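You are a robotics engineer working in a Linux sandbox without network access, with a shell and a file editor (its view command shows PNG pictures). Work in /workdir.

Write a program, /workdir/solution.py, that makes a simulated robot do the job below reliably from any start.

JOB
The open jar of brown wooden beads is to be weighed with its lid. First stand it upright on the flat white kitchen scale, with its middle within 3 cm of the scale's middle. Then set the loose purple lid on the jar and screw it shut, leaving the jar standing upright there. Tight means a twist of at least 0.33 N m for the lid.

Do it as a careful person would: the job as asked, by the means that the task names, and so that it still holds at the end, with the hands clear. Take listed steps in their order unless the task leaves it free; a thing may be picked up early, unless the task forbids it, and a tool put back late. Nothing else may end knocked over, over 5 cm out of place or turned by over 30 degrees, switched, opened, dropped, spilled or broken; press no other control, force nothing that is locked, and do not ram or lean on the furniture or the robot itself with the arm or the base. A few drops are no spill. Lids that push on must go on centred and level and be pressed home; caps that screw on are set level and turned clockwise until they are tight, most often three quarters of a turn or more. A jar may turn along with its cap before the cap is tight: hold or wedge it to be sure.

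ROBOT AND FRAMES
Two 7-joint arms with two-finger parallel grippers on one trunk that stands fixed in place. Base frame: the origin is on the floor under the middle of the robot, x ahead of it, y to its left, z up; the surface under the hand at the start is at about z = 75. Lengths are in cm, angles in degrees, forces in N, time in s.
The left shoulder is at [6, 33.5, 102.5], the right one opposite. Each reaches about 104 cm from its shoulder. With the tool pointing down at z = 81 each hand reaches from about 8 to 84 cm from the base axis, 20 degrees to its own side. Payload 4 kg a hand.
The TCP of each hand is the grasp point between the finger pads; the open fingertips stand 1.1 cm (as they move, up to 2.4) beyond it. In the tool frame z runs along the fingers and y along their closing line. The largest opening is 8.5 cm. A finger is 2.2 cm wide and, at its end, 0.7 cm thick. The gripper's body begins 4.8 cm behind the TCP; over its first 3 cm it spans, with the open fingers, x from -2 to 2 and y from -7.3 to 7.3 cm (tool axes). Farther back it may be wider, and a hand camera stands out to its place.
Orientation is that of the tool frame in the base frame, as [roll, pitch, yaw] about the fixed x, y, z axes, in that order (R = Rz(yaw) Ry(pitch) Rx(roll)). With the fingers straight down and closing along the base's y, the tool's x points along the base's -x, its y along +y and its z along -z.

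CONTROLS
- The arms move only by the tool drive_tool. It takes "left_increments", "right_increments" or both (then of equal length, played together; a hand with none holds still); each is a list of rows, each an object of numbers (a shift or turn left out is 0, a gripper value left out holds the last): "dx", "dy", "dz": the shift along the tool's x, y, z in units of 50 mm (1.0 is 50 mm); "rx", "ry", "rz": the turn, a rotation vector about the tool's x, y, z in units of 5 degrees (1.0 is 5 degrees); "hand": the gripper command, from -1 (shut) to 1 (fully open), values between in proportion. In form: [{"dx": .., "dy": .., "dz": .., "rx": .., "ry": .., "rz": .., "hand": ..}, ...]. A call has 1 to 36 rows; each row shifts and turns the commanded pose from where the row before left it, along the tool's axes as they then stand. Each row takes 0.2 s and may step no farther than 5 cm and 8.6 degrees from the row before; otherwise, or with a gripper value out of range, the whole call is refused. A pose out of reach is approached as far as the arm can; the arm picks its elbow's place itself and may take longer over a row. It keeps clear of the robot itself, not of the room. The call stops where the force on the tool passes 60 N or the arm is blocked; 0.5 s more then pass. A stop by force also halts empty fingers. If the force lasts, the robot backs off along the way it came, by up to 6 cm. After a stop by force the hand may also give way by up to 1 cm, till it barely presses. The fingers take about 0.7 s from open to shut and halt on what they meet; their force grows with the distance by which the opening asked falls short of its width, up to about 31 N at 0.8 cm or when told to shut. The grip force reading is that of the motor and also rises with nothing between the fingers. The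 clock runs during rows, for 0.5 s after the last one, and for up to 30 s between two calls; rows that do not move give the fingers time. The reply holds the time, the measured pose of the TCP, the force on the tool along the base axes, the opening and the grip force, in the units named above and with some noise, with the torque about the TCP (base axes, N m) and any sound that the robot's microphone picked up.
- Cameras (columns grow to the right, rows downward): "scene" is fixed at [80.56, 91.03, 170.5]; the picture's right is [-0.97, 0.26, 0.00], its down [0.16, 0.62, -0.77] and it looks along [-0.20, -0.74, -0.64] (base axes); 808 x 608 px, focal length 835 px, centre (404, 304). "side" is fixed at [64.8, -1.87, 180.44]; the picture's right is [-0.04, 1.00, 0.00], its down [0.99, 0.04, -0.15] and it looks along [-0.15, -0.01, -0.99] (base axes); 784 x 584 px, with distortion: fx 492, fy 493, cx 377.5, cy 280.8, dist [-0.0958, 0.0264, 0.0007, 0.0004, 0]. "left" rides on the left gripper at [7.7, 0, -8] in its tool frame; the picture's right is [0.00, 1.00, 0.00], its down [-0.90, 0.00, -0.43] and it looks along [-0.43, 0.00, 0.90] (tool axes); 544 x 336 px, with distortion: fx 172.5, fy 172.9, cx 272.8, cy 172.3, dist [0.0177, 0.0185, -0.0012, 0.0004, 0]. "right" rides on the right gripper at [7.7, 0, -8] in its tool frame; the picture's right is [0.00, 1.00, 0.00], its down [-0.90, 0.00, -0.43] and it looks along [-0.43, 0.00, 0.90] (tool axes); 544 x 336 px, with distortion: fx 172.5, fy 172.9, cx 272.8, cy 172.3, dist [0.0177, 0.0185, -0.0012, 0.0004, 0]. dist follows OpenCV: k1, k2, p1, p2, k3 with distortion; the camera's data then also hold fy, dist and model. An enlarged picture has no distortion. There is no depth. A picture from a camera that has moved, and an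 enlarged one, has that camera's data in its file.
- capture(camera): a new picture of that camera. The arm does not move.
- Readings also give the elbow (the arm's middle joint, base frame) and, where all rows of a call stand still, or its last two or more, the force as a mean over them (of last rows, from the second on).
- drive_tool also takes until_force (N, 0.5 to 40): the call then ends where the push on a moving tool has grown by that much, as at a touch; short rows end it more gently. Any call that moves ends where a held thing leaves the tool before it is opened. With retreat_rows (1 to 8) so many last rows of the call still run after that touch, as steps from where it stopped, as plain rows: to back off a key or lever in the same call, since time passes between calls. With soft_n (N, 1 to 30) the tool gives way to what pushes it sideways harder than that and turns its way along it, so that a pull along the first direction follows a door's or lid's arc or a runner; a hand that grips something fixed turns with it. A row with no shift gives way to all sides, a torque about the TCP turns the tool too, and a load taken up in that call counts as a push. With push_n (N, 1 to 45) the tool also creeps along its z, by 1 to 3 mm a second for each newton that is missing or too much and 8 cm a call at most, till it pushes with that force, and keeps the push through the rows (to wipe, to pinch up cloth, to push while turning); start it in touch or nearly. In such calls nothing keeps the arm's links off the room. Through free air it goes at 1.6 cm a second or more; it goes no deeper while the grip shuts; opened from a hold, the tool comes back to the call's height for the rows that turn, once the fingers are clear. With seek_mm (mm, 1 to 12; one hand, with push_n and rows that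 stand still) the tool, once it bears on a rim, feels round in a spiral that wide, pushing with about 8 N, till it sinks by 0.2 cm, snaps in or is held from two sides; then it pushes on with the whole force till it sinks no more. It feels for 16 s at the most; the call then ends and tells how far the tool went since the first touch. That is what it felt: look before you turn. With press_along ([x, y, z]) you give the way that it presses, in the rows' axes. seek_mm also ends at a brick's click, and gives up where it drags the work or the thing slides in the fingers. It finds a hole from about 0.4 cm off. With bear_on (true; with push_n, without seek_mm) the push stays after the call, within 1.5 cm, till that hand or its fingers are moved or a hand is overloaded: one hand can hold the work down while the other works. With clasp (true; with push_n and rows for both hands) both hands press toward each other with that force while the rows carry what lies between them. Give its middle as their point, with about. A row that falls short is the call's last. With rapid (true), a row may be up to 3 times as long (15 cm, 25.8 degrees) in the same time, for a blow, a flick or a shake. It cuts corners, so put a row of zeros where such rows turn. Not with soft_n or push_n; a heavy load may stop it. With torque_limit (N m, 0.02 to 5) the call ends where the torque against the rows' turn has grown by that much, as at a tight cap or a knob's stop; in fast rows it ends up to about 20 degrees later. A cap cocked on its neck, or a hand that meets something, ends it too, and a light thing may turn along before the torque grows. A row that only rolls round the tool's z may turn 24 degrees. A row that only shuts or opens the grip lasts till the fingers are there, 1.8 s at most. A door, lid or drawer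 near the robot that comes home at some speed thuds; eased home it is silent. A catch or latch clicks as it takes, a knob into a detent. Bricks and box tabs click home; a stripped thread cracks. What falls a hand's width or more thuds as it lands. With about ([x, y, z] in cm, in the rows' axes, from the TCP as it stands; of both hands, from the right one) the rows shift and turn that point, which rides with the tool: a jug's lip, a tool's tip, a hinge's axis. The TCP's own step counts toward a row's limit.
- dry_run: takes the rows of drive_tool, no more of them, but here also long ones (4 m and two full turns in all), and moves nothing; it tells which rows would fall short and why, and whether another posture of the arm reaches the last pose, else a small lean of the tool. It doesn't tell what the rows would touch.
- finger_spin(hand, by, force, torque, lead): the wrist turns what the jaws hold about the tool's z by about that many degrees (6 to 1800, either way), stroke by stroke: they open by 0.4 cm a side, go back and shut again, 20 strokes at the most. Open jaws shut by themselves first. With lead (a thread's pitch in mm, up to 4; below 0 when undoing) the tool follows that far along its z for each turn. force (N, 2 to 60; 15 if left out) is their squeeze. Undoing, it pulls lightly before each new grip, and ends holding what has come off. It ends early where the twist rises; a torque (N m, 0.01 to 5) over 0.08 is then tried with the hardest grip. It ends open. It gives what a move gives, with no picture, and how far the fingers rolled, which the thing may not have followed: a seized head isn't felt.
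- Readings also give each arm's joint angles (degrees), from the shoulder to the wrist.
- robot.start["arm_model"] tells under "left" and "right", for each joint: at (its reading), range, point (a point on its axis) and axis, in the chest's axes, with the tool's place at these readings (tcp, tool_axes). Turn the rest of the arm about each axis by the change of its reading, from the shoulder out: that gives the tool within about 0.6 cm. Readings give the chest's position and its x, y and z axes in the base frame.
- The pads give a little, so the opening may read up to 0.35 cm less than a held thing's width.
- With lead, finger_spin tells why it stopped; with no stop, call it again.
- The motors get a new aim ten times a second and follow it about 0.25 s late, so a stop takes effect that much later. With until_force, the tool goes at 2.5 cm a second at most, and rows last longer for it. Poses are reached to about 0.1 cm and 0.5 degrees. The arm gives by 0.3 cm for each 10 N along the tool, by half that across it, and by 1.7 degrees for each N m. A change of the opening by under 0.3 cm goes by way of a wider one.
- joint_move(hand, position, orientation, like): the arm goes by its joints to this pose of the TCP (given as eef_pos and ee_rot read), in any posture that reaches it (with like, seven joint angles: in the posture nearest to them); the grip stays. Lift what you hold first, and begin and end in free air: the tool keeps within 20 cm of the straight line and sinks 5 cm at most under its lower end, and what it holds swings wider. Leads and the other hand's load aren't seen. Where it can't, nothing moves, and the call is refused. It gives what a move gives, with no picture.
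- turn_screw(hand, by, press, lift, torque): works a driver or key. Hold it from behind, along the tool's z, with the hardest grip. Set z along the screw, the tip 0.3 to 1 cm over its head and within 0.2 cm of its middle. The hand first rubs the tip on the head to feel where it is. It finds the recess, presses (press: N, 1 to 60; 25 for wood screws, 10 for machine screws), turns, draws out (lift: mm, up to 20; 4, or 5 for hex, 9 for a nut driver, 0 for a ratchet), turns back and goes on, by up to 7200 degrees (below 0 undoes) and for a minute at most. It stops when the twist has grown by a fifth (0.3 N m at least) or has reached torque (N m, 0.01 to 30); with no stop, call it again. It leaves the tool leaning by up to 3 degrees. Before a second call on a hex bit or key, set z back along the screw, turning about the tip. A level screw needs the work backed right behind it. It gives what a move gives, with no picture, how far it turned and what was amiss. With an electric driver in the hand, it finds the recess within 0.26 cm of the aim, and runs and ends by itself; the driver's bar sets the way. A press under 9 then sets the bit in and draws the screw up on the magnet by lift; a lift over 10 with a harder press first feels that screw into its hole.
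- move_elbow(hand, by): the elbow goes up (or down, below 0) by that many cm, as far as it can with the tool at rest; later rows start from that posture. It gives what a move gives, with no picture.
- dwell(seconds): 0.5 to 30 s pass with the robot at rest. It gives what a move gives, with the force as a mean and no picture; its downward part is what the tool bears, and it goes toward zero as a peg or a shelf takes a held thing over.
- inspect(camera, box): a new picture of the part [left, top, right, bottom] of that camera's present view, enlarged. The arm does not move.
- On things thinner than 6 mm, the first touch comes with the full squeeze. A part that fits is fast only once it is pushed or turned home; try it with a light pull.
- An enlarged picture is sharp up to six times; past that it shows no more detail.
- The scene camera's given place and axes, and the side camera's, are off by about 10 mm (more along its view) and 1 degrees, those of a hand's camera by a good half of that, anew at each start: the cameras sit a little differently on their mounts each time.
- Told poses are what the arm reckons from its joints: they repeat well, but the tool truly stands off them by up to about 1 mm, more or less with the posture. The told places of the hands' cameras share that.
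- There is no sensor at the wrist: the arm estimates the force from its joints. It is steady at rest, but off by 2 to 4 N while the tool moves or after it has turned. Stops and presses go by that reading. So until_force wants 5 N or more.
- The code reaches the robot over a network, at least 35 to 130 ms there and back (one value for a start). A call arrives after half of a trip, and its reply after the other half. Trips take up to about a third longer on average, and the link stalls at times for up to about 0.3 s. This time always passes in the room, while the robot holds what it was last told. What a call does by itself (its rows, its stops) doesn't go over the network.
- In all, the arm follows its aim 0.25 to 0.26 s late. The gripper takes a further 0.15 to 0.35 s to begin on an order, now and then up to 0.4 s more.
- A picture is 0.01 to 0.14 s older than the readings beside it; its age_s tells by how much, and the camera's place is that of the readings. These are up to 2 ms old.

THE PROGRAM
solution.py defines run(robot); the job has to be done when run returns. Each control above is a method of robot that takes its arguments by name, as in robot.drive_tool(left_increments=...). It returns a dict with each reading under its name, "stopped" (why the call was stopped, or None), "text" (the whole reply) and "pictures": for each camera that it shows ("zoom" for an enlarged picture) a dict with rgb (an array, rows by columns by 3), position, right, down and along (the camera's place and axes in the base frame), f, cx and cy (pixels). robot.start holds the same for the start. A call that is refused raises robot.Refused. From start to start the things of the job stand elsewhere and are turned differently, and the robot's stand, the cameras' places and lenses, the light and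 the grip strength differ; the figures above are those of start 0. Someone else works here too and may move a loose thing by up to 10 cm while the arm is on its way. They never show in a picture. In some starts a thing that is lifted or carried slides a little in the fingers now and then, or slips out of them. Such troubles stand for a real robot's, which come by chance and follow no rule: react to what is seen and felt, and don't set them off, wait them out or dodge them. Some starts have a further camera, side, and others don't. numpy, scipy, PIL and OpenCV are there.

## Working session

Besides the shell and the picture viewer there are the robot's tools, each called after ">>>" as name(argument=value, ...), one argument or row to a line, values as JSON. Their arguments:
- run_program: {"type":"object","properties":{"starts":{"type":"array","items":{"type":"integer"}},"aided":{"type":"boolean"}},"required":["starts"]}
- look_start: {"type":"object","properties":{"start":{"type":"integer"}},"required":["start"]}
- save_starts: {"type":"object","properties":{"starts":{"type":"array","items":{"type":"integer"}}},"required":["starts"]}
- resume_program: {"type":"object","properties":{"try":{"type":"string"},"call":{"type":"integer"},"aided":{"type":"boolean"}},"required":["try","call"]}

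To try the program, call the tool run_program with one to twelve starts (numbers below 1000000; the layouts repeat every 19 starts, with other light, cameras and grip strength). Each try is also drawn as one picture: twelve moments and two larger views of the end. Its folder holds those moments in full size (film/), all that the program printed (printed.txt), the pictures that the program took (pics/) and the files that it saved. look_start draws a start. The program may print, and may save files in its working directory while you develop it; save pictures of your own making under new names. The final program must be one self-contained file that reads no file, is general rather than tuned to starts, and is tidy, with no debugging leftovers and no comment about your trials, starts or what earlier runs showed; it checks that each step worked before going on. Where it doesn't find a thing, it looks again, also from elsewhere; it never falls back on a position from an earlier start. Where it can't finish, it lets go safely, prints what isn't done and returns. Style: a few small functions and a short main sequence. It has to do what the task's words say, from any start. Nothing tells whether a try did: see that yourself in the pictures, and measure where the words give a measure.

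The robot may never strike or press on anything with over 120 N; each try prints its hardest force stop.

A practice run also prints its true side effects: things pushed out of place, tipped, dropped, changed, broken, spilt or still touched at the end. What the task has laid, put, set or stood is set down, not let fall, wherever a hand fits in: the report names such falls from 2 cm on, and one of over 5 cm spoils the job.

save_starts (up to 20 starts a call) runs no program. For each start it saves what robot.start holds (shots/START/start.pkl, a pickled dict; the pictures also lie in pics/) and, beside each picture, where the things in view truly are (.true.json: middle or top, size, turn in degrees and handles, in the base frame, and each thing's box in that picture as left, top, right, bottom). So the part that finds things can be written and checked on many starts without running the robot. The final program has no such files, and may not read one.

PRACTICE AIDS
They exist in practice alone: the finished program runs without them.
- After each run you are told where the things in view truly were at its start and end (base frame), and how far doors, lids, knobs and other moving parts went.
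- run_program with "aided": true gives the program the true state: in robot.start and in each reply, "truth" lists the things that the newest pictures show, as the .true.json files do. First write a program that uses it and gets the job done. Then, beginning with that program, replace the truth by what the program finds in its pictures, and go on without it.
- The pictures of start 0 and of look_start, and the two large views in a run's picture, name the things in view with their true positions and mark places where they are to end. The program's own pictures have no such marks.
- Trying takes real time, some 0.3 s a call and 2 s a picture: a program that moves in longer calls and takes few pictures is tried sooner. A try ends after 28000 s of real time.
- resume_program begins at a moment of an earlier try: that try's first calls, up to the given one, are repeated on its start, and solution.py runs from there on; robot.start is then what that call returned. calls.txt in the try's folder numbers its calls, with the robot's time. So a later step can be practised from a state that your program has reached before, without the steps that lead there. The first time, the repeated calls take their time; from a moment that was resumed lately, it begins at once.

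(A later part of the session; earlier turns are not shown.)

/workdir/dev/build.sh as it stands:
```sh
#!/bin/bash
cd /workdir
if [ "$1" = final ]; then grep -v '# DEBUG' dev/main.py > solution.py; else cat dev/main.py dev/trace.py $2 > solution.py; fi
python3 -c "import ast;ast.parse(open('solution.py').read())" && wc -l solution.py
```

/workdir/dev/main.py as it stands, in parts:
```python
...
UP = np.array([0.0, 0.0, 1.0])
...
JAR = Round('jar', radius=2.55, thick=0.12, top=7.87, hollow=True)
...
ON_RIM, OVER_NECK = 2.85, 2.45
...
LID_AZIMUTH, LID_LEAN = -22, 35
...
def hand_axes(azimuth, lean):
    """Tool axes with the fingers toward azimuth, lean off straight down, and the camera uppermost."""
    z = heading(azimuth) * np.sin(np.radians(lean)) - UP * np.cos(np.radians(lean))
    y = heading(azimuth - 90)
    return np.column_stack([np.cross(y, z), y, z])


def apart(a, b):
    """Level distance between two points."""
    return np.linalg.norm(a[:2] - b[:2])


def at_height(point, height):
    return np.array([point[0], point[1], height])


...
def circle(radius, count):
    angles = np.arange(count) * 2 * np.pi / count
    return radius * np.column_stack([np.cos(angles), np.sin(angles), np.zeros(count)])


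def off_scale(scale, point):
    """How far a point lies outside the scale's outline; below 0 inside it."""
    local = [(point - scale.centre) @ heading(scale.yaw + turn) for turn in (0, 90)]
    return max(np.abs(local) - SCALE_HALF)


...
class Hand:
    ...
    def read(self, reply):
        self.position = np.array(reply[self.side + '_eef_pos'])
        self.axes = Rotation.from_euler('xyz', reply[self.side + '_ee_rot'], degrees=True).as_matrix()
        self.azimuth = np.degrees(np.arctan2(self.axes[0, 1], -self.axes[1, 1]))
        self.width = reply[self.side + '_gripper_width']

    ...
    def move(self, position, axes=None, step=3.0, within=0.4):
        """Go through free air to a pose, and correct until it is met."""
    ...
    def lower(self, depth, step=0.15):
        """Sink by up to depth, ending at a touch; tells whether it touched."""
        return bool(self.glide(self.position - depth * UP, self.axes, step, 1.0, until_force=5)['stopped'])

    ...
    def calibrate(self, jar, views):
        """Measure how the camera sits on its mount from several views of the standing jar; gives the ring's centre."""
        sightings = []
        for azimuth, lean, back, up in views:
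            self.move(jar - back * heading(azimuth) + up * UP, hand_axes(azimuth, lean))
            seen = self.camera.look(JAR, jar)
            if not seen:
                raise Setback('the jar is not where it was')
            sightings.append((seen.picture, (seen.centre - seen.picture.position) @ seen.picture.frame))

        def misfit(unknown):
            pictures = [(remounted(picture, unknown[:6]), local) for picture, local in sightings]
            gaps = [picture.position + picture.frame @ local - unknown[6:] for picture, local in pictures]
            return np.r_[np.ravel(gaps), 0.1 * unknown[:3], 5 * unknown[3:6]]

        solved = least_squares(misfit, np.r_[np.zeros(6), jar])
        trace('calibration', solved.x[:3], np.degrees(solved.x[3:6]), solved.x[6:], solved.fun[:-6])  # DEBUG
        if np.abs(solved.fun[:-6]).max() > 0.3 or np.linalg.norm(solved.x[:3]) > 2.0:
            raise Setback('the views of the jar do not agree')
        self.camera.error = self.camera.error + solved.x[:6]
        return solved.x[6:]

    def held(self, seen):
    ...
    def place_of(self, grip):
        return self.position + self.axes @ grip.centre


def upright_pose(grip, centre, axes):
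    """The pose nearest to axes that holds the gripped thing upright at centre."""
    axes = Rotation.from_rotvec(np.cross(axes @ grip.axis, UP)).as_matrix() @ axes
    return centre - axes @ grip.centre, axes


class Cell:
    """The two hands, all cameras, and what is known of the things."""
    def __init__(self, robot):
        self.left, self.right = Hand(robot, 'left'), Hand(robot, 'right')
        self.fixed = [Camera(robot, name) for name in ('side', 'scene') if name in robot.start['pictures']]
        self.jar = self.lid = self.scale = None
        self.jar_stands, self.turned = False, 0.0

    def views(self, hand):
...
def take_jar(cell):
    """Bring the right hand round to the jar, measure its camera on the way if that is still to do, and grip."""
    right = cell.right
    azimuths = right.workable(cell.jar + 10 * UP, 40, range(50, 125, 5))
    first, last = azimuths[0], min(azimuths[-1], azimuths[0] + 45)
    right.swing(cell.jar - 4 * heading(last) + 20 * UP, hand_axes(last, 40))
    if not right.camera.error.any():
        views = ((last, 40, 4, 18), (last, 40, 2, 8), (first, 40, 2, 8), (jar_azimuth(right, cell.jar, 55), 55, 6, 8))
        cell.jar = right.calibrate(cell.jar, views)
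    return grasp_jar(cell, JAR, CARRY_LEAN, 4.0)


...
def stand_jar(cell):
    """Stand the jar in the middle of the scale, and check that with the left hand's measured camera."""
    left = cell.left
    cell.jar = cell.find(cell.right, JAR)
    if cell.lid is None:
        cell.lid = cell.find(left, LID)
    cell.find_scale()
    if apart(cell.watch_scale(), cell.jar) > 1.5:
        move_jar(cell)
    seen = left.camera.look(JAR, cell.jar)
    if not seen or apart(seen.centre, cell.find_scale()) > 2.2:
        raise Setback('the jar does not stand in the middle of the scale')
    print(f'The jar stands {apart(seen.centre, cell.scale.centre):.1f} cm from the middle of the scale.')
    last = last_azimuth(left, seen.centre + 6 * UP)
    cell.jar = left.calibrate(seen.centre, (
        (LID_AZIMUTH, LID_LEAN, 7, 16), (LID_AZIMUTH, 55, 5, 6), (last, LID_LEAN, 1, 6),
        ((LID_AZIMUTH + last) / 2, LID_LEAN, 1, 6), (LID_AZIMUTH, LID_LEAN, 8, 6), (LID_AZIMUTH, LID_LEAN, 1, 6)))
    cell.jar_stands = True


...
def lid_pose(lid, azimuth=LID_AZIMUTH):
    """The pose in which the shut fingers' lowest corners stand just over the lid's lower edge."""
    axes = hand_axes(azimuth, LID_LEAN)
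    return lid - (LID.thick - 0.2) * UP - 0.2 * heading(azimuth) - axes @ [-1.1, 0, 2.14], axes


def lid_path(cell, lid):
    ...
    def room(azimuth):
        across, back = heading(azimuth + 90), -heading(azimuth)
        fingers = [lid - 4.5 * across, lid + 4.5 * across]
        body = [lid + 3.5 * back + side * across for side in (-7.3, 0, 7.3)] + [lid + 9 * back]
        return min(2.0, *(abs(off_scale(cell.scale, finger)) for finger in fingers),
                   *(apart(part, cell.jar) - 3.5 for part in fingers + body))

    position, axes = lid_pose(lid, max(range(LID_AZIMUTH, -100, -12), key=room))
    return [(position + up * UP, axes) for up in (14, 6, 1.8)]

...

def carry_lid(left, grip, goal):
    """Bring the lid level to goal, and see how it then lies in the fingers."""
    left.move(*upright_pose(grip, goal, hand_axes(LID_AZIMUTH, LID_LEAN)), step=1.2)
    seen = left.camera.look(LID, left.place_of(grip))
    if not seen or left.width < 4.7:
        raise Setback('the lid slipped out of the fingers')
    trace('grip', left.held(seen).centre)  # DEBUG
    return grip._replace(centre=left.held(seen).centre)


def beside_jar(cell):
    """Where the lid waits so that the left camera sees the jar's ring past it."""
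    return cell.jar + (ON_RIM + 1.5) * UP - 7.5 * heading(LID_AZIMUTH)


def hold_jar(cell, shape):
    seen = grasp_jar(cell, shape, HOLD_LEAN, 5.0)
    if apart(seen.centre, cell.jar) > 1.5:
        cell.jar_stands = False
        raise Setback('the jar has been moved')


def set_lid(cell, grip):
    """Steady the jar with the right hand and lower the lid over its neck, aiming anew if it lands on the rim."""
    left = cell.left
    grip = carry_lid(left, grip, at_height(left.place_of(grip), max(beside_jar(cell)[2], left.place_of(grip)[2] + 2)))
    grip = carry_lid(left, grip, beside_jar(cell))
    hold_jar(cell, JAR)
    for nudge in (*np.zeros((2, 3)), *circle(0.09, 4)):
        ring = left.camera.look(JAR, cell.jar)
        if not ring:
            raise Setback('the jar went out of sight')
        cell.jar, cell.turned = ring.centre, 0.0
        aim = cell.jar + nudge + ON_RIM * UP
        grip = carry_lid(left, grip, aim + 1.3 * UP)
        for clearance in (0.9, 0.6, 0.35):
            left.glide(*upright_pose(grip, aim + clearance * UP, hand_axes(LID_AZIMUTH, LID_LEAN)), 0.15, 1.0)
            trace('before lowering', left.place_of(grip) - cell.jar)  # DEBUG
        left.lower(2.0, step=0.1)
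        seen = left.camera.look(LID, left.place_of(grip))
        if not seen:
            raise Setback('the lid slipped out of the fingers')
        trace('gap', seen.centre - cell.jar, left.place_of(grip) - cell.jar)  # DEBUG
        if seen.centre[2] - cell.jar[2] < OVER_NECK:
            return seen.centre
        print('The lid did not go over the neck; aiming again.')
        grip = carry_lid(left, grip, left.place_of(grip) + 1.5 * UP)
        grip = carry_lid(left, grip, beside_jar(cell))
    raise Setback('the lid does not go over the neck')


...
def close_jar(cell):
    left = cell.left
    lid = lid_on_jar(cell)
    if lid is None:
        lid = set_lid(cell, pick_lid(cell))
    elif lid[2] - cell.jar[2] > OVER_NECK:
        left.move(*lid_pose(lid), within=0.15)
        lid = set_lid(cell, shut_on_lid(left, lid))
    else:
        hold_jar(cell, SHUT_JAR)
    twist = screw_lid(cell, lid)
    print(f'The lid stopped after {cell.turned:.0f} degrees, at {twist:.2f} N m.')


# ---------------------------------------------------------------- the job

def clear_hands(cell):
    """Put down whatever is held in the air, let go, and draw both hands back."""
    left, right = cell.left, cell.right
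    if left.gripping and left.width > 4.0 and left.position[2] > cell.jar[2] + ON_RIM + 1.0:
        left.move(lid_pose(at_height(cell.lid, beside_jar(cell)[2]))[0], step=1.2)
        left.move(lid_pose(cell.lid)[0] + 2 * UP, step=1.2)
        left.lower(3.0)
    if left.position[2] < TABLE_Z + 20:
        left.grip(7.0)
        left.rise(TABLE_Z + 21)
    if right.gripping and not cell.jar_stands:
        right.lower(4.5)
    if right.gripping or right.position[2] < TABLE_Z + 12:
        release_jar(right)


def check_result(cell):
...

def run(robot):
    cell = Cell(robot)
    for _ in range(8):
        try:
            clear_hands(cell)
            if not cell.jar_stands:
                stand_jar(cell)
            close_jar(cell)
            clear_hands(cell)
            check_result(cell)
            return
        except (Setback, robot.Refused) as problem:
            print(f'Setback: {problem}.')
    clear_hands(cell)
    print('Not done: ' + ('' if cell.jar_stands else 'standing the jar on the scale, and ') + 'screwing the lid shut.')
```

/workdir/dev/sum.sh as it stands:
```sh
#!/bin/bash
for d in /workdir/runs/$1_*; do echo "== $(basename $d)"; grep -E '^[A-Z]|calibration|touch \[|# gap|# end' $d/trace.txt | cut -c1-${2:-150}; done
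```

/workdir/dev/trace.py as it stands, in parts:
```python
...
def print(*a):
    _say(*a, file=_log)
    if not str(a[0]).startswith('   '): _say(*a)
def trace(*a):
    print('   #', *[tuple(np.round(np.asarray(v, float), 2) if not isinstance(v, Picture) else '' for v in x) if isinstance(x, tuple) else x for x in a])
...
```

```bash
cd /workdir && awk '/The jar stands/{f=1} f' runs/014_start14/trace.txt | grep -v 'turned' | cut -c1-190 | head -120
```

```text
The jar stands 0.1 cm from the middle of the scale.
      t67 l [ 71.62  13.9  100.45] az -22.3 lean 34.8 w 8.51 0.1 F [1.9, -1.6, 5.3] q [8, 32, -10, 82, 1, 32, 7]  
    look25 left jar guess [78.13 11.33 84.47] -> [77.85 11.14 84.6 ] q1.00 tilt 0.0 TRUE [78.   11.2  84.67] tilt 0
      t69 l [73.49 13.2  90.45] az -21.9 lean 55.2 w 8.51 0.0 F [2.3, -1.9, 4.9] q [4, 42, -14, 105, 3, -21, 9]  
    look26 left jar guess [78.13 11.33 84.47] -> [77.83 11.22 84.66] q1.00 tilt 0.0 TRUE [78.   11.2  84.67] tilt 0
      t72 l [77.82 12.33 90.5 ] az -70.0 lean 35.1 w 8.51 0.0 F [1.4, -1.3, 4.4] q [-14, 69, -61, 47, 28, 61, 52]  
    look27 left jar guess [78.13 11.33 84.47] -> [77.69 11.16 84.83] q1.00 tilt 0.0 TRUE [78.   11.2  84.67] tilt 0
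      t73 l [77.36 12.12 90.54] az -45.9 lean 35.1 w 8.51 0.2 F [3.0, -1.5, 4.8] q [-13, 57, -48, 68, 29, 38, 20]  
    look28 left jar guess [78.13 11.33 84.47] -> [77.74 11.11 84.79] q1.00 tilt 0.0 TRUE [78.   11.2  84.67] tilt 0
      t75 l [70.79 14.28 90.45] az -22.0 lean 34.9 w 8.51 0.0 F [3.0, -1.6, 5.0] q [1, 40, -22, 92, 29, 18, -16]  
    look29 left jar guess [78.13 11.33 84.47] -> [77.92 11.23 84.63] q1.00 tilt 0.0 TRUE [78.   11.2  84.67] tilt 0
      t77 l [77.17 11.69 90.42] az -22.1 lean 34.8 w 8.51 0.0 F [2.1, -2.4, 4.7] q [3, 48, -23, 75, 28, 26, -13]  
    look30 left jar guess [78.13 11.33 84.47] -> [77.81 11.1  84.72] q1.00 tilt 0.0 TRUE [78.   11.2  84.67] tilt 0
   # calibration [-0.11  0.25  0.13] [ 0.44 -0.15  0.69] [77.84 11.34 84.54] [ 0.05 -0.03 -0.07  0.03  0.06 -0.07 -0.   -0.01  0.11 -0.04 -0.02  0.07  0.02  0.03 -0.03 -0.05 -0.02 -0.01]
      t78 l [77.17 11.72 90.42] az -22.1 lean 34.8 w 7.04 0.0 F [2.3, -2.7, 4.8] q [3, 48, -23, 76, 28, 26, -13]  
      t79 l [77.41 11.52 91.02] az -22.1 lean 34.9 w 7.04 0.1 F [2.7, -2.6, 4.3] q [3, 48, -24, 74, 28, 28, -13]  
    look31 left lid guess [77.84 11.34 87.39] ->  TRUE [53.   5.  76.5] tilt 0
      t80 l [77.34 11.45 94.04] az -22.0 lean 35.1 w 7.04 0.0 F [2.1, -2.6, 3.7] q [2, 46, -25, 73, 27, 31, -12]  
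      t83 l [52.68  5.08 91.47] az -21.9 lean 35.0 w 7.04 0.1 F [2.7, -2.8, 5.5] q [42, 24, 10, 117, 33, 7, -44]  
    look32 left lid guess [53.2   4.83 76.4 ] -> [52.9   5.14 76.32] q1.00 tilt 0.0 TRUE [53.   5.  76.5] tilt 0
      t85 l [52.42  5.34 83.44] az -21.9 lean 34.6 w 7.04 0.2 F [1.9, -2.6, 5.7] q [52, 35, 23, 122, 30, -10, -46]  
    look33 left lid guess [52.9   5.14 76.32] -> [52.9   5.17 76.42] q1.00 tilt 0.0 TRUE [53.   5.  76.5] tilt 0
      t86 l [52.42  5.31 79.25] az -21.9 lean 35.3 w 7.04 0.0 F [1.8, -1.9, 5.8] q [55, 43, 29, 123, 28, -20, -47]  
    look34 left lid guess [52.9   5.17 76.42] -> [52.91  5.19 76.39] q1.00 tilt 0.0 TRUE [53.   5.  76.5] tilt 0
      t87 l [52.41  5.35 78.66] az -21.9 lean 35.2 w 7.04 0.1 F [1.7, -1.9, 6.4] q [56, 44, 29, 123, 28, -21, -47]  
      t91 l [52.4   5.29 76.96] az -22.0 lean 35.2 w 7.04 0.1 F [-0.5, -0.1, 0.2] q [56, 47, 29, 123, 26, -23, -46] stopped in row 15 (left hand): the force on the tool changed by as much as
   # touch [-0.02 -0.1  -0.51]
      t92 l [52.42  5.32 77.56] az -21.9 lean 35.3 w 7.04 0.1 F [0.0, -0.2, -1.7] q [56, 46, 29, 123, 26, -22, -46]  
      t94 l [52.41  5.32 77.55] az -22.0 lean 35.3 w 5.09 28.3 F [0.0, 0.1, -1.6] q [56, 46, 29, 123, 26, -22, -46]  
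    look35 left lid guess [52.91  5.19 76.39] -> [52.85  5.08 76.37] q0.93 tilt 0.0 TRUE [53.   4.9 76.5] tilt 0
      t97 l [52.54  5.32 90.1 ] az -21.9 lean 35.2 w 5.09 28.8 F [-0.5, -0.7, -2.3] q [44, 25, 13, 119, 34, 3, -46]  
    look36 left lid guess [52.98  5.08 88.92] -> [52.94  5.07 88.89] q0.93 tilt 0.0 TRUE [53.1  4.9 89.1] tilt 0
   # grip [-0.31  0.08  1.26]
      t101 l [70.6  14.35 90.05] az -22.0 lean 35.2 w 5.09 29.3 F [0.9, -0.6, -1.3] q [-1, 40, -24, 92, 36, 17, -22]  
    look37 left lid guess [71.   14.1  88.84] -> [71.02 14.08 88.87] q0.97 tilt 0.0 TRUE [71.2 13.9 89. ] tilt 0
   # grip [-0.28  0.08  1.25]
      t103 r [72.53 -0.09 93.98] az 65.3 lean 80.1 w 8.51 0.2 F [-0.7, -0.4, -0.3] q [17, 59, 21, 87, 61, -77, -40]  
    look38 right jar guess [77.84 11.34 84.54] -> [78.03 11.34 84.57] q0.91 tilt 0.0 TRUE [78.   11.2  84.67] tilt 0
      t105 r [74.78  4.4  83.08] az 64.8 lean 80.0 w 8.51 0.0 F [-0.3, -1.0, 0.8] q [19, 73, 18, 76, 54, -74, -35]  
    look39 right jar guess [78.03 11.34 84.57] -> [78.02 11.28 84.74] q0.84 tilt 0.0 TRUE [78.   11.2  84.67] tilt 0
      t107 r [77.75 10.73 81.93] az 64.9 lean 79.9 w 8.51 0.0 F [-0.7, -0.6, 0.4] q [23, 78, 17, 64, 52, -66, -41]  
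    look40 right jar guess [78.02 11.28 84.74] -> [77.96 11.28 84.78] q0.86 tilt 0.0 TRUE [78.   11.2  84.67] tilt 0
      t109 r [77.74 10.72 81.96] az 64.8 lean 79.9 w 5.89 28.6 F [0.2, 0.6, -0.2] q [23, 78, 17, 64, 52, -66, -41]  
    look41 right jar guess [77.96 11.28 84.78] -> [77.95 11.28 84.74] q0.86 tilt 0.0 TRUE [78.   11.2  84.67] tilt 0
    look42 left jar guess [77.84 11.34 84.54] -> [77.86 11.37 84.61] q1.00 tilt 0.0 TRUE [78.   11.2  84.67] tilt 0
      t112 l [77.4  11.61 89.96] az -22.0 lean 35.4 w 5.09 28.4 F [0.4, -0.7, -1.6] q [1, 49, -26, 76, 34, 26, -18]  
    look43 left lid guess [77.83 11.35 88.78] -> [77.83 11.35 88.78] q0.97 tilt 0.0 TRUE [78.  11.2 88.9] tilt 0
   # grip [-0.28  0.08  1.25]
      t113 l [77.44 11.57 89.51] az -22.0 lean 35.4 w 5.09 28.2 F [0.6, -0.1, -0.6] q [2, 49, -26, 76, 34, 26, -18]  
   # before lowering [ 0.01 -0.06  3.72]
      t114 l [77.46 11.63 89.23] az -22.1 lean 35.0 w 5.09 28.8 F [0.6, 0.0, -0.9] q [1, 50, -26, 76, 34, 26, -17]  
   # before lowering [ 0.02 -0.    3.44]
      t115 l [77.46 11.64 89.09] az -22.0 lean 35.4 w 5.09 29.0 F [0.9, 0.1, -1.4] q [2, 49, -26, 76, 34, 25, -18]  
   # before lowering [0.03 0.01 3.3 ]
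      t118 l [77.44 11.65 88.65] az -22.0 lean 35.4 w 5.09 29.3 F [0.3, 0.0, 1.7] q [2, 50, -25, 76, 35, 24, -18] stopped in row 9 (left hand): the force on the tool changed by as much as wa
    look44 left lid guess [77.87 11.39 87.47] -> [77.87 11.39 87.47] q0.97 tilt 0.0 TRUE [78.1 11.2 87.6] tilt 0
   # gap [0.01 0.02 2.86] [0.01 0.02 2.86]
The lid did not go over the neck; aiming again.
      t119 l [77.4  11.69 90.11] az -22.0 lean 35.4 w 5.09 28.2 F [0.0, 0.0, -1.3] q [1, 49, -26, 76, 34, 26, -17]  
    look45 left lid guess [77.83 11.43 88.93] -> [77.8  11.46 88.9 ] q0.98 tilt 0.0 TRUE [78.  11.3 89. ] tilt 0
   # grip [-0.33  0.07  1.26]
      t121 l [70.56 14.41 90.25] az -22.0 lean 35.1 w 5.09 28.0 F [0.1, 0.2, -0.5] q [-1, 40, -24, 92, 34, 17, -21]  
    look46 left lid guess [70.95 14.17 89.03] -> [70.99 14.16 89.1 ] q0.96 tilt 0.0 TRUE [71.2 14.  89.2] tilt 0
   # grip [-0.26  0.07  1.22]
    look47 left jar guess [77.86 11.37 84.61] -> [77.85 11.37 84.61] q1.00 tilt 0.0 TRUE [78.   11.2  84.67] tilt 0
      t124 l [77.37 11.56 89.85] az -22.0 lean 35.4 w 5.09 29.0 F [-0.8, 0.1, -0.3] q [2, 49, -25, 76, 33, 26, -17]  
    look48 left lid guess [77.81 11.31 88.7 ] -> [77.79 11.31 88.66] q0.98 tilt 0.0 TRUE [78.  11.1 88.8] tilt 0
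   # grip [-0.3   0.08  1.25]
      t125 l [77.48 11.7  89.55] az -22.0 lean 35.0 w 5.09 29.0 F [-0.4, -0.3, 0.2] q [1, 49, -26, 75, 33, 26, -16]  
   # before lowering [0.03 0.07 3.75]
      t127 l [77.39 11.56 89.29] az -22.0 lean 35.4 w 5.09 28.5 F [-0.1, 0.1, 0.3] q [2, 49, -25, 76, 33, 25, -17]  
   # before lowering [-0.05 -0.06  3.49]
      t128 l [77.48 11.67 88.96] az -22.0 lean 35.4 w 5.09 29.0 F [-0.5, -0.1, 0.4] q [2, 49, -25, 76, 33, 24, -17]  
   # before lowering [0.04 0.05 3.16]
      t130 l [77.51 11.67 88.63] az -22.1 lean 35.4 w 5.09 28.5 F [-0.4, 0.0, 0.6] q [2, 50, -24, 76, 33, 24, -17] stopped in row 9 (left hand): the force on the tool changed by as much as w
    look49 left lid guess [77.93 11.42 87.44] -> [77.94 11.41 87.46] q1.00 tilt 0.0 TRUE [78.1 11.2 87.6] tilt 0
   # gap [0.08 0.04 2.85] [0.07 0.05 2.83]
The lid did not go over the neck; aiming again.
      t132 l [77.45 11.64 90.11] az -22.1 lean 35.4 w 5.09 28.9 F [-0.1, 0.1, -1.4] q [2, 48, -25, 76, 32, 26, -16]  
    look50 left lid guess [77.87 11.39 88.92] -> [77.86 11.39 88.92] q1.00 tilt 0.0 TRUE [78.1 11.2 89.1] tilt 0
   # grip [-0.3   0.07  1.24]
      t134 l [70.52 14.54 90.16] az -22.0 lean 35.1 w 5.09 28.7 F [0.9, -0.6, -0.6] q [-1, 40, -23, 92, 32, 17, -19]  
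    look51 left lid guess [70.92 14.29 88.97] -> [70.96 14.28 89.01] q0.96 tilt 0.0 TRUE [71.1 14.1 89.1] tilt 0
   # grip [-0.25  0.07  1.23]
    look52 left jar guess [77.85 11.37 84.61] -> [77.87 11.36 84.61] q1.00 tilt 0.0 TRUE [78.   11.2  84.67] tilt 0
      t136 l [77.48 11.56 89.88] az -21.6 lean 35.7 w 5.09 28.5 F [0.0, 0.7, -0.8] q [2, 48, -24, 76, 31, 25, -16]  
    look53 left lid guess [77.93 11.3  88.74] -> [77.91 11.31 88.74] q0.97 tilt 0.0 TRUE [78.1 11.1 88.8] tilt 1
   # grip [-0.27  0.07  1.21]
      t138 l [77.55 11.63 89.59] az -22.1 lean 35.4 w 5.09 29.4 F [-0.1, 0.0, 0.0] q [2, 49, -24, 76, 32, 25, -16]  
   # before lowering [0.11 0.02 3.84]
      t139 l [77.58 11.62 89.16] az -22.1 lean 35.3 w 5.09 28.6 F [0.3, 0.1, 0.2] q [2, 49, -24, 76, 32, 25, -16]  
   # before lowering [0.13 0.01 3.4 ]
      t140 l [77.53 11.63 89.01] az -22.1 lean 35.0 w 5.09 28.2 F [0.1, -0.1, 0.2] q [2, 50, -25, 75, 31, 25, -15]  
   # before lowering [0.08 0.02 3.25]
      t143 l [77.49 11.58 88.64] az -22.1 lean 34.9 w 5.09 28.3 F [-0.2, 0.1, 0.5] q [2, 50, -24, 76, 31, 25, -16] stopped in row 9 (left hand): the force on the tool changed by as much as w
    look54 left lid guess [77.9  11.33 87.49] -> [77.9  11.31 87.44] q0.98 tilt 0.0 TRUE [78.1 11.1 87.6] tilt 0
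   # gap [ 0.03 -0.05  2.83] [ 0.03 -0.03  2.88]
The lid did not go over the neck; aiming again.
      t144 l [77.45 11.64 90.08] az -21.7 lean 35.3 w 5.09 28.7 F [0.3, 0.1, -2.5] q [2, 48, -24, 76, 31, 26, -16]  
    look55 left lid guess [77.87 11.4  88.94] -> [77.87 11.39 88.88] q0.97 tilt 0.0 TRUE [78.1 11.2 89. ] tilt 0
   # grip [-0.3   0.07  1.26]
      t146 l [70.46 14.44 90.15] az -22.1 lean 35.5 w 5.09 28.8 F [0.8, -1.1, -0.1] q [0, 40, -22, 93, 32, 16, -19]  
    look56 left lid guess [70.89 14.19 88.95] -> [70.89 14.22 88.95] q0.96 tilt 0.0 TRUE [71.1 14.  89.1] tilt 0
   # grip [-0.31  0.04  1.25]
    look57 left jar guess [77.87 11.36 84.61] -> [77.84 11.4  84.59] q1.00 tilt 0.0 TRUE [78.   11.2  84.67] tilt 0
      t149 l [77.4  11.68 89.98] az -22.1 lean 35.5 w 5.09 28.5 F [-0.6, -1.1, -1.9] q [2, 48, -24, 76, 30, 25, -15]  
    look58 left lid guess [77.83 11.46 88.78] -> [77.82 11.45 88.78] q1.00 tilt 0.0 TRUE [78.  11.3 88.9] tilt 0
   # grip [-0.3   0.06  1.25]
      t150 l [77.44 11.7  89.51] az -21.7 lean 35.0 w 5.09 28.8 F [0.0, -1.8, -0.1] q [2, 49, -24, 76, 30, 25, -15]  
   # before lowering [0.01 0.07 3.72]
      t152 l [77.44 11.71 89.29] az -22.2 lean 35.0 w 5.09 29.3 F [0.3, -1.7, -0.3] q [2, 49, -24, 76, 30, 25, -14]  
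   # before lowering [0.01 0.08 3.5 ]
      t153 l [77.42 11.77 88.9 ] az -22.1 lean 35.4 w 5.09 28.6 F [-0.2, -1.6, 0.0] q [2, 49, -23, 76, 30, 24, -15]  
   # before lowering [-0.    0.14  3.11]
      t155 l [77.45 11.74 88.65] az -22.1 lean 35.4 w 5.09 29.0 F [-0.3, 0.5, 0.3] q [3, 49, -23, 76, 30, 24, -15] stopped in row 9 (left hand): the force on the tool changed by as much as w
    look59 left lid guess [77.87 11.51 87.45] -> [77.88 11.51 87.46] q0.98 tilt 0.0 TRUE [78.1 11.3 87.6] tilt 0
   # gap [0.03 0.11 2.86] [0.03 0.11 2.86]
The lid did not go over the neck; aiming again.
      t156 l [77.4  11.73 90.16] az -21.7 lean 35.6 w 5.09 28.5 F [-0.3, 1.5, -3.0] q [2, 48, -24, 76, 30, 25, -15]  
    look60 left lid guess [77.82 11.49 88.97] -> [77.84 11.49 88.96] q0.98 tilt 0.0 TRUE [78.  11.3 89.1] tilt 0
```

```bash
cd /workdir && grep -n -B6 -A22 'Setback' runs/014_start10/trace.txt | cut -c1-200; grep -n -B14 -A3 'Setback' runs/014_start9/trace.txt | cut -c1-200
```

```text
89-      t92 l [52.64 10.23 77.53] az -21.8 lean 34.9 w 5.08 23.6 F [0.1, -0.1, -1.3] q [42, 43, 19, 127, 17, -25, -28]  
90-    look37 left lid guess [53.1  10.06 76.3 ] -> [53.14 10.11 76.33] q1.00 tilt 0.0 TRUE [53.  10.  76.5] tilt 0
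91-      t96 l [52.59 10.25 90.08] az -21.8 lean 34.9 w 5.08 24.5 F [-0.6, 0.1, -2.2] q [35, 23, 9, 123, 22, 0, -28]  
92-    look38 left lid guess [53.09 10.13 88.88] -> [53.09 10.15 88.82] q1.00 tilt 0.0 TRUE [53.  10.1 89. ] tilt 0
93-   # grip [-0.31 -0.09  1.32]
94-      t99 l [65.24 16.94 90.11] az -22.1 lean 34.9 w 0.0 19.2 F [-1.3, 0.9, -1.8] q [0, 33, -18, 104, 26, 10, -14] stopped in row 14 (left hand): the held thing left the tool; the commanded pose is
95:Setback: the left hand did not get to its place: stopped in row 14 (left hand): the held thing left the tool; the commanded pose is now the measured one.
96-      t101 l [65.24 16.85 90.14] az -22.1 lean 35.0 w 7.05 0.0 F [-0.8, 0.5, -1.5] q [0, 33, -18, 104, 26, 10, -14]  
97-      t102 l [65.21 16.78 96.06] az -22.1 lean 35.0 w 7.05 0.1 F [-0.3, 0.3, -3.8] q [-5, 29, -26, 100, 22, 20, -10]  
98-      t103 l [65.2  16.78 95.99] az -22.1 lean 35.0 w 7.05 0.1 F [-0.3, 0.2, -3.6] q [-5, 29, -26, 100, 22, 20, -10]  
99-      t105 l [77.94 17.15 90.84] az -22.1 lean 34.9 w 7.05 0.0 F [-1.1, -0.3, -0.7] q [-4, 47, -25, 76, 23, 26, -4]  
100-    look39 left lid guess [78.44 16.93 87.3 ] ->  TRUE [61.7 19.6 76.5] tilt 0
101-      t106 l [77.96 17.11 94.11] az -22.1 lean 35.0 w 7.05 0.0 F [0.3, -0.3, -1.5] q [-4, 45, -26, 74, 22, 30, -3]  
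102-      t109 l [52.63 10.25 91.35] az -22.1 lean 35.0 w 7.05 0.0 F [-0.6, 0.2, -2.3] q [33, 21, 6, 122, 24, 3, -30]  
103-    look40 left lid guess [53.1  10.06 76.3 ] ->  TRUE [61.7 19.6 76.5] tilt 0
104-The lid is not where it was; looking again.
105-    look41 left lid guess [61.75 19.25 77.4 ] -> [61.99 19.79 75.95] q0.86 tilt 0.0 TRUE [61.7 19.6 76.5] tilt 0
106-      t111 l [61.49 20.09 91.02] az -21.9 lean 34.9 w 7.05 0.0 F [-0.3, 0.5, -1.6] q [-8, 29, -23, 111, 27, 8, -13]  
107-    look42 left lid guess [61.99 19.79 75.95] -> [61.83 19.61 76.32] q0.90 tilt 0.0 TRUE [61.7 19.6 76.5] tilt 0
108-      t113 l [61.4  19.7  83.31] az -22.0 lean 34.9 w 7.05 0.2 F [0.2, 1.4, -0.9] q [4, 37, -8, 116, 27, -7, -14]  
109-    look43 left lid guess [61.83 19.61 76.32] -> [61.87 19.69 76.31] q0.92 tilt 0.0 TRUE [61.7 19.6 76.5] tilt 0
110-      t114 l [61.34 19.92 79.23] az -22.1 lean 35.4 w 7.05 0.0 F [0.7, 0.0, -1.3] q [9, 42, 0, 117, 28, -16, -16]  
111-    look44 left lid guess [61.87 19.69 76.31] -> [61.84 19.72 76.3 ] q1.00 tilt 0.0 TRUE [61.7 19.6 76.5] tilt 0
112-      t115 l [61.43 19.93 78.56] az -22.1 lean 34.8 w 7.05 0.0 F [-0.3, -0.1, -0.2] q [8, 43, -1, 117, 28, -15, -17]  
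113-      t119 l [61.42 19.84 76.94] az -22.0 lean 34.9 w 7.05 0.3 F [-1.2, 1.0, 0.5] q [10, 45, 1, 117, 27, -18, -16] stopped in row 15 (left hand): the force on the tool changed by as much as was as
114-   # touch [ 0.07 -0.08 -0.44]
115-      t120 l [61.4  19.84 77.5 ] az -22.1 lean 34.9 w 7.05 0.1 F [-0.8, 0.9, -1.3] q [10, 44, 1, 117, 27, -17, -16]  
116-      t122 l [61.44 19.87 77.52] az -22.1 lean 34.9 w 5.04 23.8 F [-0.9, 1.3, -1.0] q [10, 44, 1, 117, 27, -17, -16]  
117-    look45 left lid guess [61.84 19.72 76.3 ] -> [61.89 19.8  76.3 ] q1.00 tilt 0.0 TRUE [61.8 19.7 76.5] tilt 0
14-      t30 r [ 42.88 -14.38  92.22] az 89.8 lean 55.0 w 8.51 0.1 F [-1.5, -1.0, -0.6] q [16, 37, 37, 121, 108, -83, -22]  
15-    look7 right jar guess [42.81 -8.35 84.2 ] -> [42.67 -9.87 83.57] q1.00 tilt 0.0 TRUE [42.6  -8.8  82.87] tilt 0
16-   # calibration [-0.13 -0.63  1.02] [0.15 0.01 0.04] [42.55 -8.74 83.06] [-0.01  0.02  0.    0.01 -0.01  0.02  0.01  0.02  0.03 -0.01 -0.02 -0.05]
17-      t31 r [ 42.49 -21.4   91.28] az 90.2 lean 64.8 w 8.51 0.0 F [-0.5, -0.9, 0.1] q [0, 47, 35, 116, 113, -96, -10]  
18-    look8 right jar guess [42.55 -8.74 83.06] -> [42.6  -8.79 82.93] q0.79 tilt 3.7 TRUE [42.6  -8.8  82.87] tilt 0
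19-      t33 r [ 42.67 -15.7   82.25] az 89.8 lean 65.0 w 8.51 0.1 F [-0.6, -2.3, -0.2] q [4, 58, 28, 119, 101, -89, -1]  
20-    look9 right jar guess [42.6  -8.79 82.93] -> [42.6  -8.79 83.06] q0.77 tilt 0.0 TRUE [42.6  -8.8  82.87] tilt 0
21-      t35 r [42.58 -9.4  79.29] az 90.0 lean 65.1 w 8.51 0.1 F [-1.7, -2.3, -0.4] q [10, 62, 23, 120, 91, -85, 0]  
22-    look10 right jar guess [42.6  -8.79 83.06] -> [42.57 -8.85 83.07] q0.83 tilt 0.0 TRUE [42.6  -8.8  82.87] tilt 0
23-      t37 r [42.56 -9.4  79.31] az 90.0 lean 65.0 w 5.92 43.7 F [-1.2, -2.0, -0.7] q [10, 62, 23, 120, 91, -85, 0]  
24-    look11 right jar guess [42.57 -8.85 83.07] -> [42.55 -8.82 83.08] q0.83 tilt 0.0 TRUE [42.6  -8.8  82.87] tilt 0
25-      t40 r [42.57 -9.39 82.18] az 89.9 lean 65.0 w 5.92 43.1 F [-1.0, -1.1, -1.1] q [11, 58, 25, 121, 93, -86, -3]  
26-    look12 right jar guess [42.55 -8.82 85.88] -> [42.5  -8.86 83.13] q0.92 tilt 2.1 | [42.5  -8.86 83.13] q0.90 tilt 2.0 TRUE [42.6  -8.8  82.87] tilt 0
27-      t41 r [42.55 -9.41 82.89] az 89.9 lean 65.0 w 5.92 43.3 F [-0.9, -1.8, -3.3] q [11, 56, 25, 122, 94, -86, -3]  
28:Setback: the jar slid down onto the table.
29-      t43 r [42.55 -9.37 82.2 ] az 89.9 lean 65.1 w 5.92 43.3 F [0.3, 1.0, 1.6] q [10, 58, 24, 121, 93, -85, -3] stopped in row 7 (right hand): the force on the tool changed by as much as was asked
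30-      t44 r [42.55 -9.37 82.2 ] az 89.9 lean 65.1 w 8.51 0.0 F [0.1, 0.5, 1.6] q [10, 58, 24, 121, 93, -85, -3]  
31-      t46 r [ 42.6  -16.66  85.56] az 89.9 lean 65.1 w 8.51 0.0 F [1.3, 1.2, 1.9] q [3, 54, 29, 119, 104, -90, -4]  
```

View /workdir/runs/014_start10/film.png

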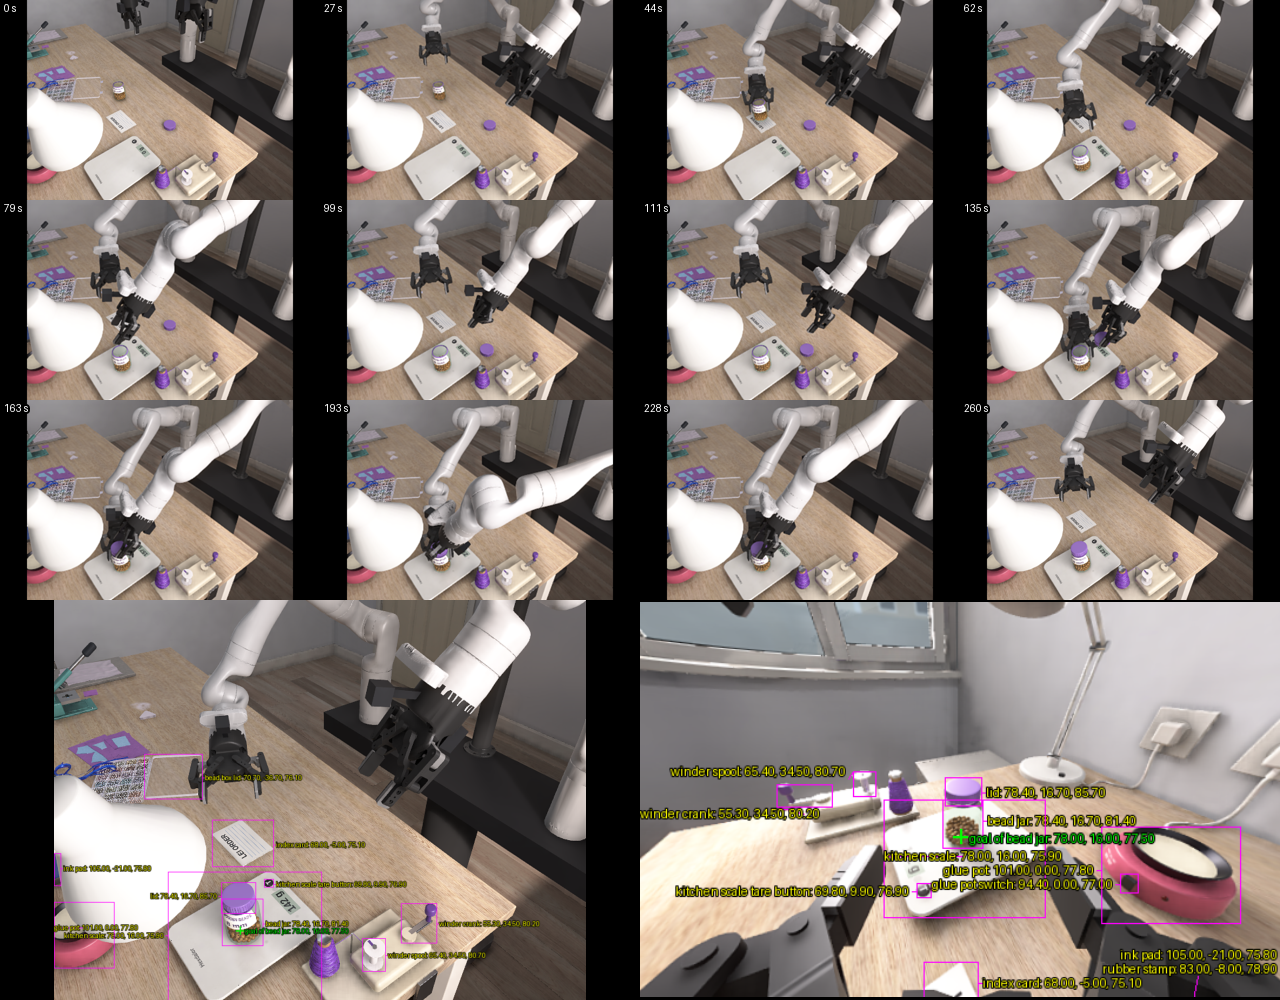

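```bash
cd /workdir/dev && cp main.py main_v2.py && python3 - <<'EOF'
s=open('main.py').read()
def rep(a,b):
    global s
    assert s.count(a)==1,(s.count(a),a)
    s=s.replace(a,b)
rep('''"""Measure how the camera sits on its mount from several views of the standing jar; gives the ring's centre."""''',
    '''"""Measure how the camera sits on its mount from views of the standing jar; gives the ring as each sees it."""''')
rep('''        return solved.x[6:]
''','''        return solved.x[6:] + solved.fun[:-6].reshape(-1, 3)
''')
rep('cell.jar = right.calibrate(cell.jar, views)','cell.jar = right.calibrate(cell.jar, views).mean(0)')
rep('''    cell.jar = left.calibrate(seen.centre, (
        (LID_AZIMUTH, LID_LEAN, 7, 16), (LID_AZIMUTH, 55, 5, 6), (last, LID_LEAN, 1, 6),
        ((LID_AZIMUTH + last) / 2, LID_LEAN, 1, 6), (LID_AZIMUTH, LID_LEAN, 8, 6), (LID_AZIMUTH, LID_LEAN, 1, 6)))
    cell.jar_stands = True
''','''    *_, from_beside, from_above = left.calibrate(seen.centre, (
        (LID_AZIMUTH, LID_LEAN, 7, 16), (LID_AZIMUTH, 55, 5, 6), (last, LID_LEAN, 1, 6),
        ((LID_AZIMUTH + last) / 2, LID_LEAN, 1, 6), (LID_AZIMUTH, LID_LEAN, 8, 5.6), (LID_AZIMUTH, LID_LEAN, 0.4, 4)))
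    cell.jar, cell.parallax, cell.jar_stands = from_above, from_above - from_beside, True
    trace('parallax', cell.parallax)  # DEBUG
''')
rep('''        self.jar = self.lid = self.scale = None
        self.jar_stands, self.turned = False, 0.0
''','''        self.jar = self.lid = self.scale = self.parallax = None
        self.jar_stands, self.turned, self.lid_tight = False, 0.0, False
''')
rep('cell.jar, cell.turned = ring.centre, 0.0','cell.jar, cell.turned = ring.centre + cell.parallax, 0.0')
rep('for nudge in (*np.zeros((2, 3)), *circle(0.09, 4)):','for nudge in (*np.zeros((2, 3)), *circle(-0.08, 5)):')
rep('''        return min(2.0, *(abs(off_scale(cell.scale, finger)) for finger in fingers),
                   *(apart(part, cell.jar) - 3.5 for part in fingers + body))

    position, axes = lid_pose(lid, max(range(LID_AZIMUTH, -100, -12), key=room))
''','''        edge = [off_scale(cell.scale, finger) for finger in fingers if off_scale(cell.scale, lid) > 0]
        return min(2.0, *edge, *(apart(part, cell.jar) - 3.5 for part in fingers + body))

    position, axes = lid_pose(lid, max(LID_AZIMUTH + np.array([0, 12, -12, 24, -24, -36, -48, -60, -72]), key=room))
''')
rep('''def hold_jar(cell, shape):''','''def bring_lid(cell, grip):
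    """Carry the lid low over the table as far as the scale, then up and beside the jar."""
    left, goal = cell.left, beside_jar(cell)
    place = left.place_of(grip) + 1.5 * UP
    free = off_scale(cell.scale, place) - 6.0
    stops = [place, place + free * at_height(goal - place, 0) / apart(goal, place)] if free > 2 else [place]
    for stop in (*stops, at_height(stops[-1], max(goal[2], place[2])), goal):
        grip = carry_lid(left, grip, stop)
    return grip


def hold_jar(cell, shape):''')
rep('''    grip = carry_lid(left, grip, at_height(left.place_of(grip), max(beside_jar(cell)[2], left.place_of(grip)[2] + 2)))
    grip = carry_lid(left, grip, beside_jar(cell))
    hold_jar(cell, JAR)
''','''    grip = bring_lid(cell, grip)
    hold_jar(cell, JAR)
''')
rep('''        grip = carry_lid(left, grip, left.place_of(grip) + 1.5 * UP)
        grip = carry_lid(left, grip, beside_jar(cell))
''','''        grip = bring_lid(cell, grip)
''')
rep('''    print(f'The lid stopped after {cell.turned:.0f} degrees, at {twist:.2f} N m.')
''','''    print(f'The lid stopped after {cell.turned:.0f} degrees, at {twist:.2f} N m.')
    cell.lid_tight = True
''')
i=s.index('def run(robot):')
s=s[:i]+'''def attempt(step, cell):
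    """Tell whether the step went through."""
    try:
        step(cell)
    except (Setback, cell.left.robot.Refused) as problem:
        print(f'Setback: {problem}.')
        return False
    return True


def do_rest(cell):
    if not cell.jar_stands:
        stand_jar(cell)
    if not cell.lid_tight:
        close_jar(cell)
    clear_hands(cell)
    check_result(cell)


def run(robot):
    cell = Cell(robot)
    for _ in range(12):
        if attempt(do_rest, cell):
            return
        attempt(clear_hands, cell)
    steps = {'standing the jar on the scale': cell.jar_stands, 'screwing the lid shut': cell.lid_tight,
             'the final check': False}
    print('Not done: ' + ', '.join(step for step, done in steps.items() if not done) + '.')
'''
open('main.py','w').write(s)
EOF
sed -i 's/calibration|touch/calibration|parallax|touch/' sum.sh; ./build.sh debug
```

```text
770 solution.py
```

```bash
cd /workdir/dev && python3 - <<'EOF'
s=open('main.py').read()
def rep(a,b):
    global s
    assert s.count(a)==1,(s.count(a),a)
    s=s.replace(a,b)
rep('''def carry_lid(left, grip, goal):
    """Bring the lid level to goal, and see how it then lies in the fingers."""
    left.move(*upright_pose(grip, goal, hand_axes(LID_AZIMUTH, LID_LEAN)), step=1.2)
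''','''def carry_lid(left, grip, goal, azimuth=LID_AZIMUTH):
    """Bring the lid level to goal, and see how it then lies in the fingers."""
    left.move(*upright_pose(grip, goal, hand_axes(azimuth, LID_LEAN)), step=1.2)
''')
rep('''    for stop in (*stops, at_height(stops[-1], max(goal[2], place[2])), goal):
        grip = carry_lid(left, grip, stop)
    return grip
''','''    if place[2] < goal[2] - 0.5:
        stops.append(at_height(stops[-1], goal[2]))
    for stop in stops:
        grip = carry_lid(left, grip, stop, left.azimuth)
    return carry_lid(left, grip, goal)
''')
rep('''    if left.gripping and left.width > 4.0 and left.position[2] > cell.jar[2] + ON_RIM + 1.0:
        left.move(lid_pose(at_height(cell.lid, beside_jar(cell)[2]))[0], step=1.2)
        left.move(lid_pose(cell.lid)[0] + 2 * UP, step=1.2)
        left.lower(3.0)
''','''    if left.gripping and left.width > 4.0 and not lid_engaged(cell):
        rest, lifted = lid_pose(cell.lid)[0], left.position + 1.5 * UP
        for stop in (lifted, at_height(rest, lifted[2]), rest + 1.5 * UP):
            left.move(stop, step=1.2)
        left.lower(3.0)
''')
rep('''def clear_hands(cell):''','''def lid_engaged(cell):
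    """Whether the left hand stands where it holds a lid that has gone over the neck."""
    highest = lid_pose(cell.jar + OVER_NECK * UP)[0]
    return apart(cell.left.position, highest) < 2.0 and cell.left.position[2] < highest[2] + 0.2


def clear_hands(cell):''')
open('main.py','w').write(s)
EOF
./build.sh debug; python3 -c "
import sys; sys.path.insert(0,'.')
from main import *
print(lid_pose(np.zeros(3))[0])"; grep -h -A1 '# gap' ../runs/014_*/trace.txt | head -0; grep -h -B2 '# gap' ../runs/014_start1[0135]/trace.txt | cut -c1-140
```

```text
779 solution.py
[-0.4880569   0.19718779  1.08391945]
      t145 l [78.05 17.   87.74] az -22.1 lean 34.9 w 5.04 23.8 F [1.1, 0.4, 0.4] q [-5, 50, -27, 78, 32, 23, -11] stopped in row 18 (left h
    look54 left lid guess [78.48 16.94 86.47] -> [78.51 16.9  86.52] q1.00 tilt 0.0 TRUE [78.4 16.8 86.7] tilt 0
   # gap [-0.01 -0.01  1.99] [-0.04  0.02  1.94]
--
      t128 l [72.76 16.28 87.87] az -22.1 lean 34.9 w 5.07 26.1 F [1.7, 0.0, -2.4] q [-5, 45, -27, 89, 40, 18, -22] stopped in row 12 (left 
    look50 left lid guess [73.25 16.08 86.5 ] -> [73.25 16.11 86.5 ] q1.00 tilt 0.0 TRUE [73.2 16.1 86.8] tilt 0
   # gap [-0.    0.01  2.09] [ 0.01 -0.02  2.09]
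--
      t128 l [77.59  6.34 87.78] az -22.2 lean 35.1 w 5.08 19.7 F [1.9, -1.0, 0.4] q [10, 52, -21, 72, 33, 26, -21] stopped in row 18 (left 
    look49 left lid guess [78.02  6.15 86.5 ] -> [78.    6.16 86.54] q1.00 tilt 0.0 TRUE [78.   6.2 86.7] tilt 0
   # gap [-0.02  0.02  2.02] [-0.01  0.01  1.99]
--
      t132 l [82.87  6.22 87.73] az -22.4 lean 34.9 w 5.04 25.1 F [1.6, -0.6, 1.4] q [14, 57, -11, 57, 11, 32, -2] stopped in row 17 (left h
    look49 left lid guess [83.03  6.13 86.33] -> [83.04  6.14 86.35] q1.00 tilt 0.0 TRUE [83.1  6.1 86.7] tilt 0
   # gap [-0.07  0.04  2.02] [-0.07  0.02  2.  ]
```

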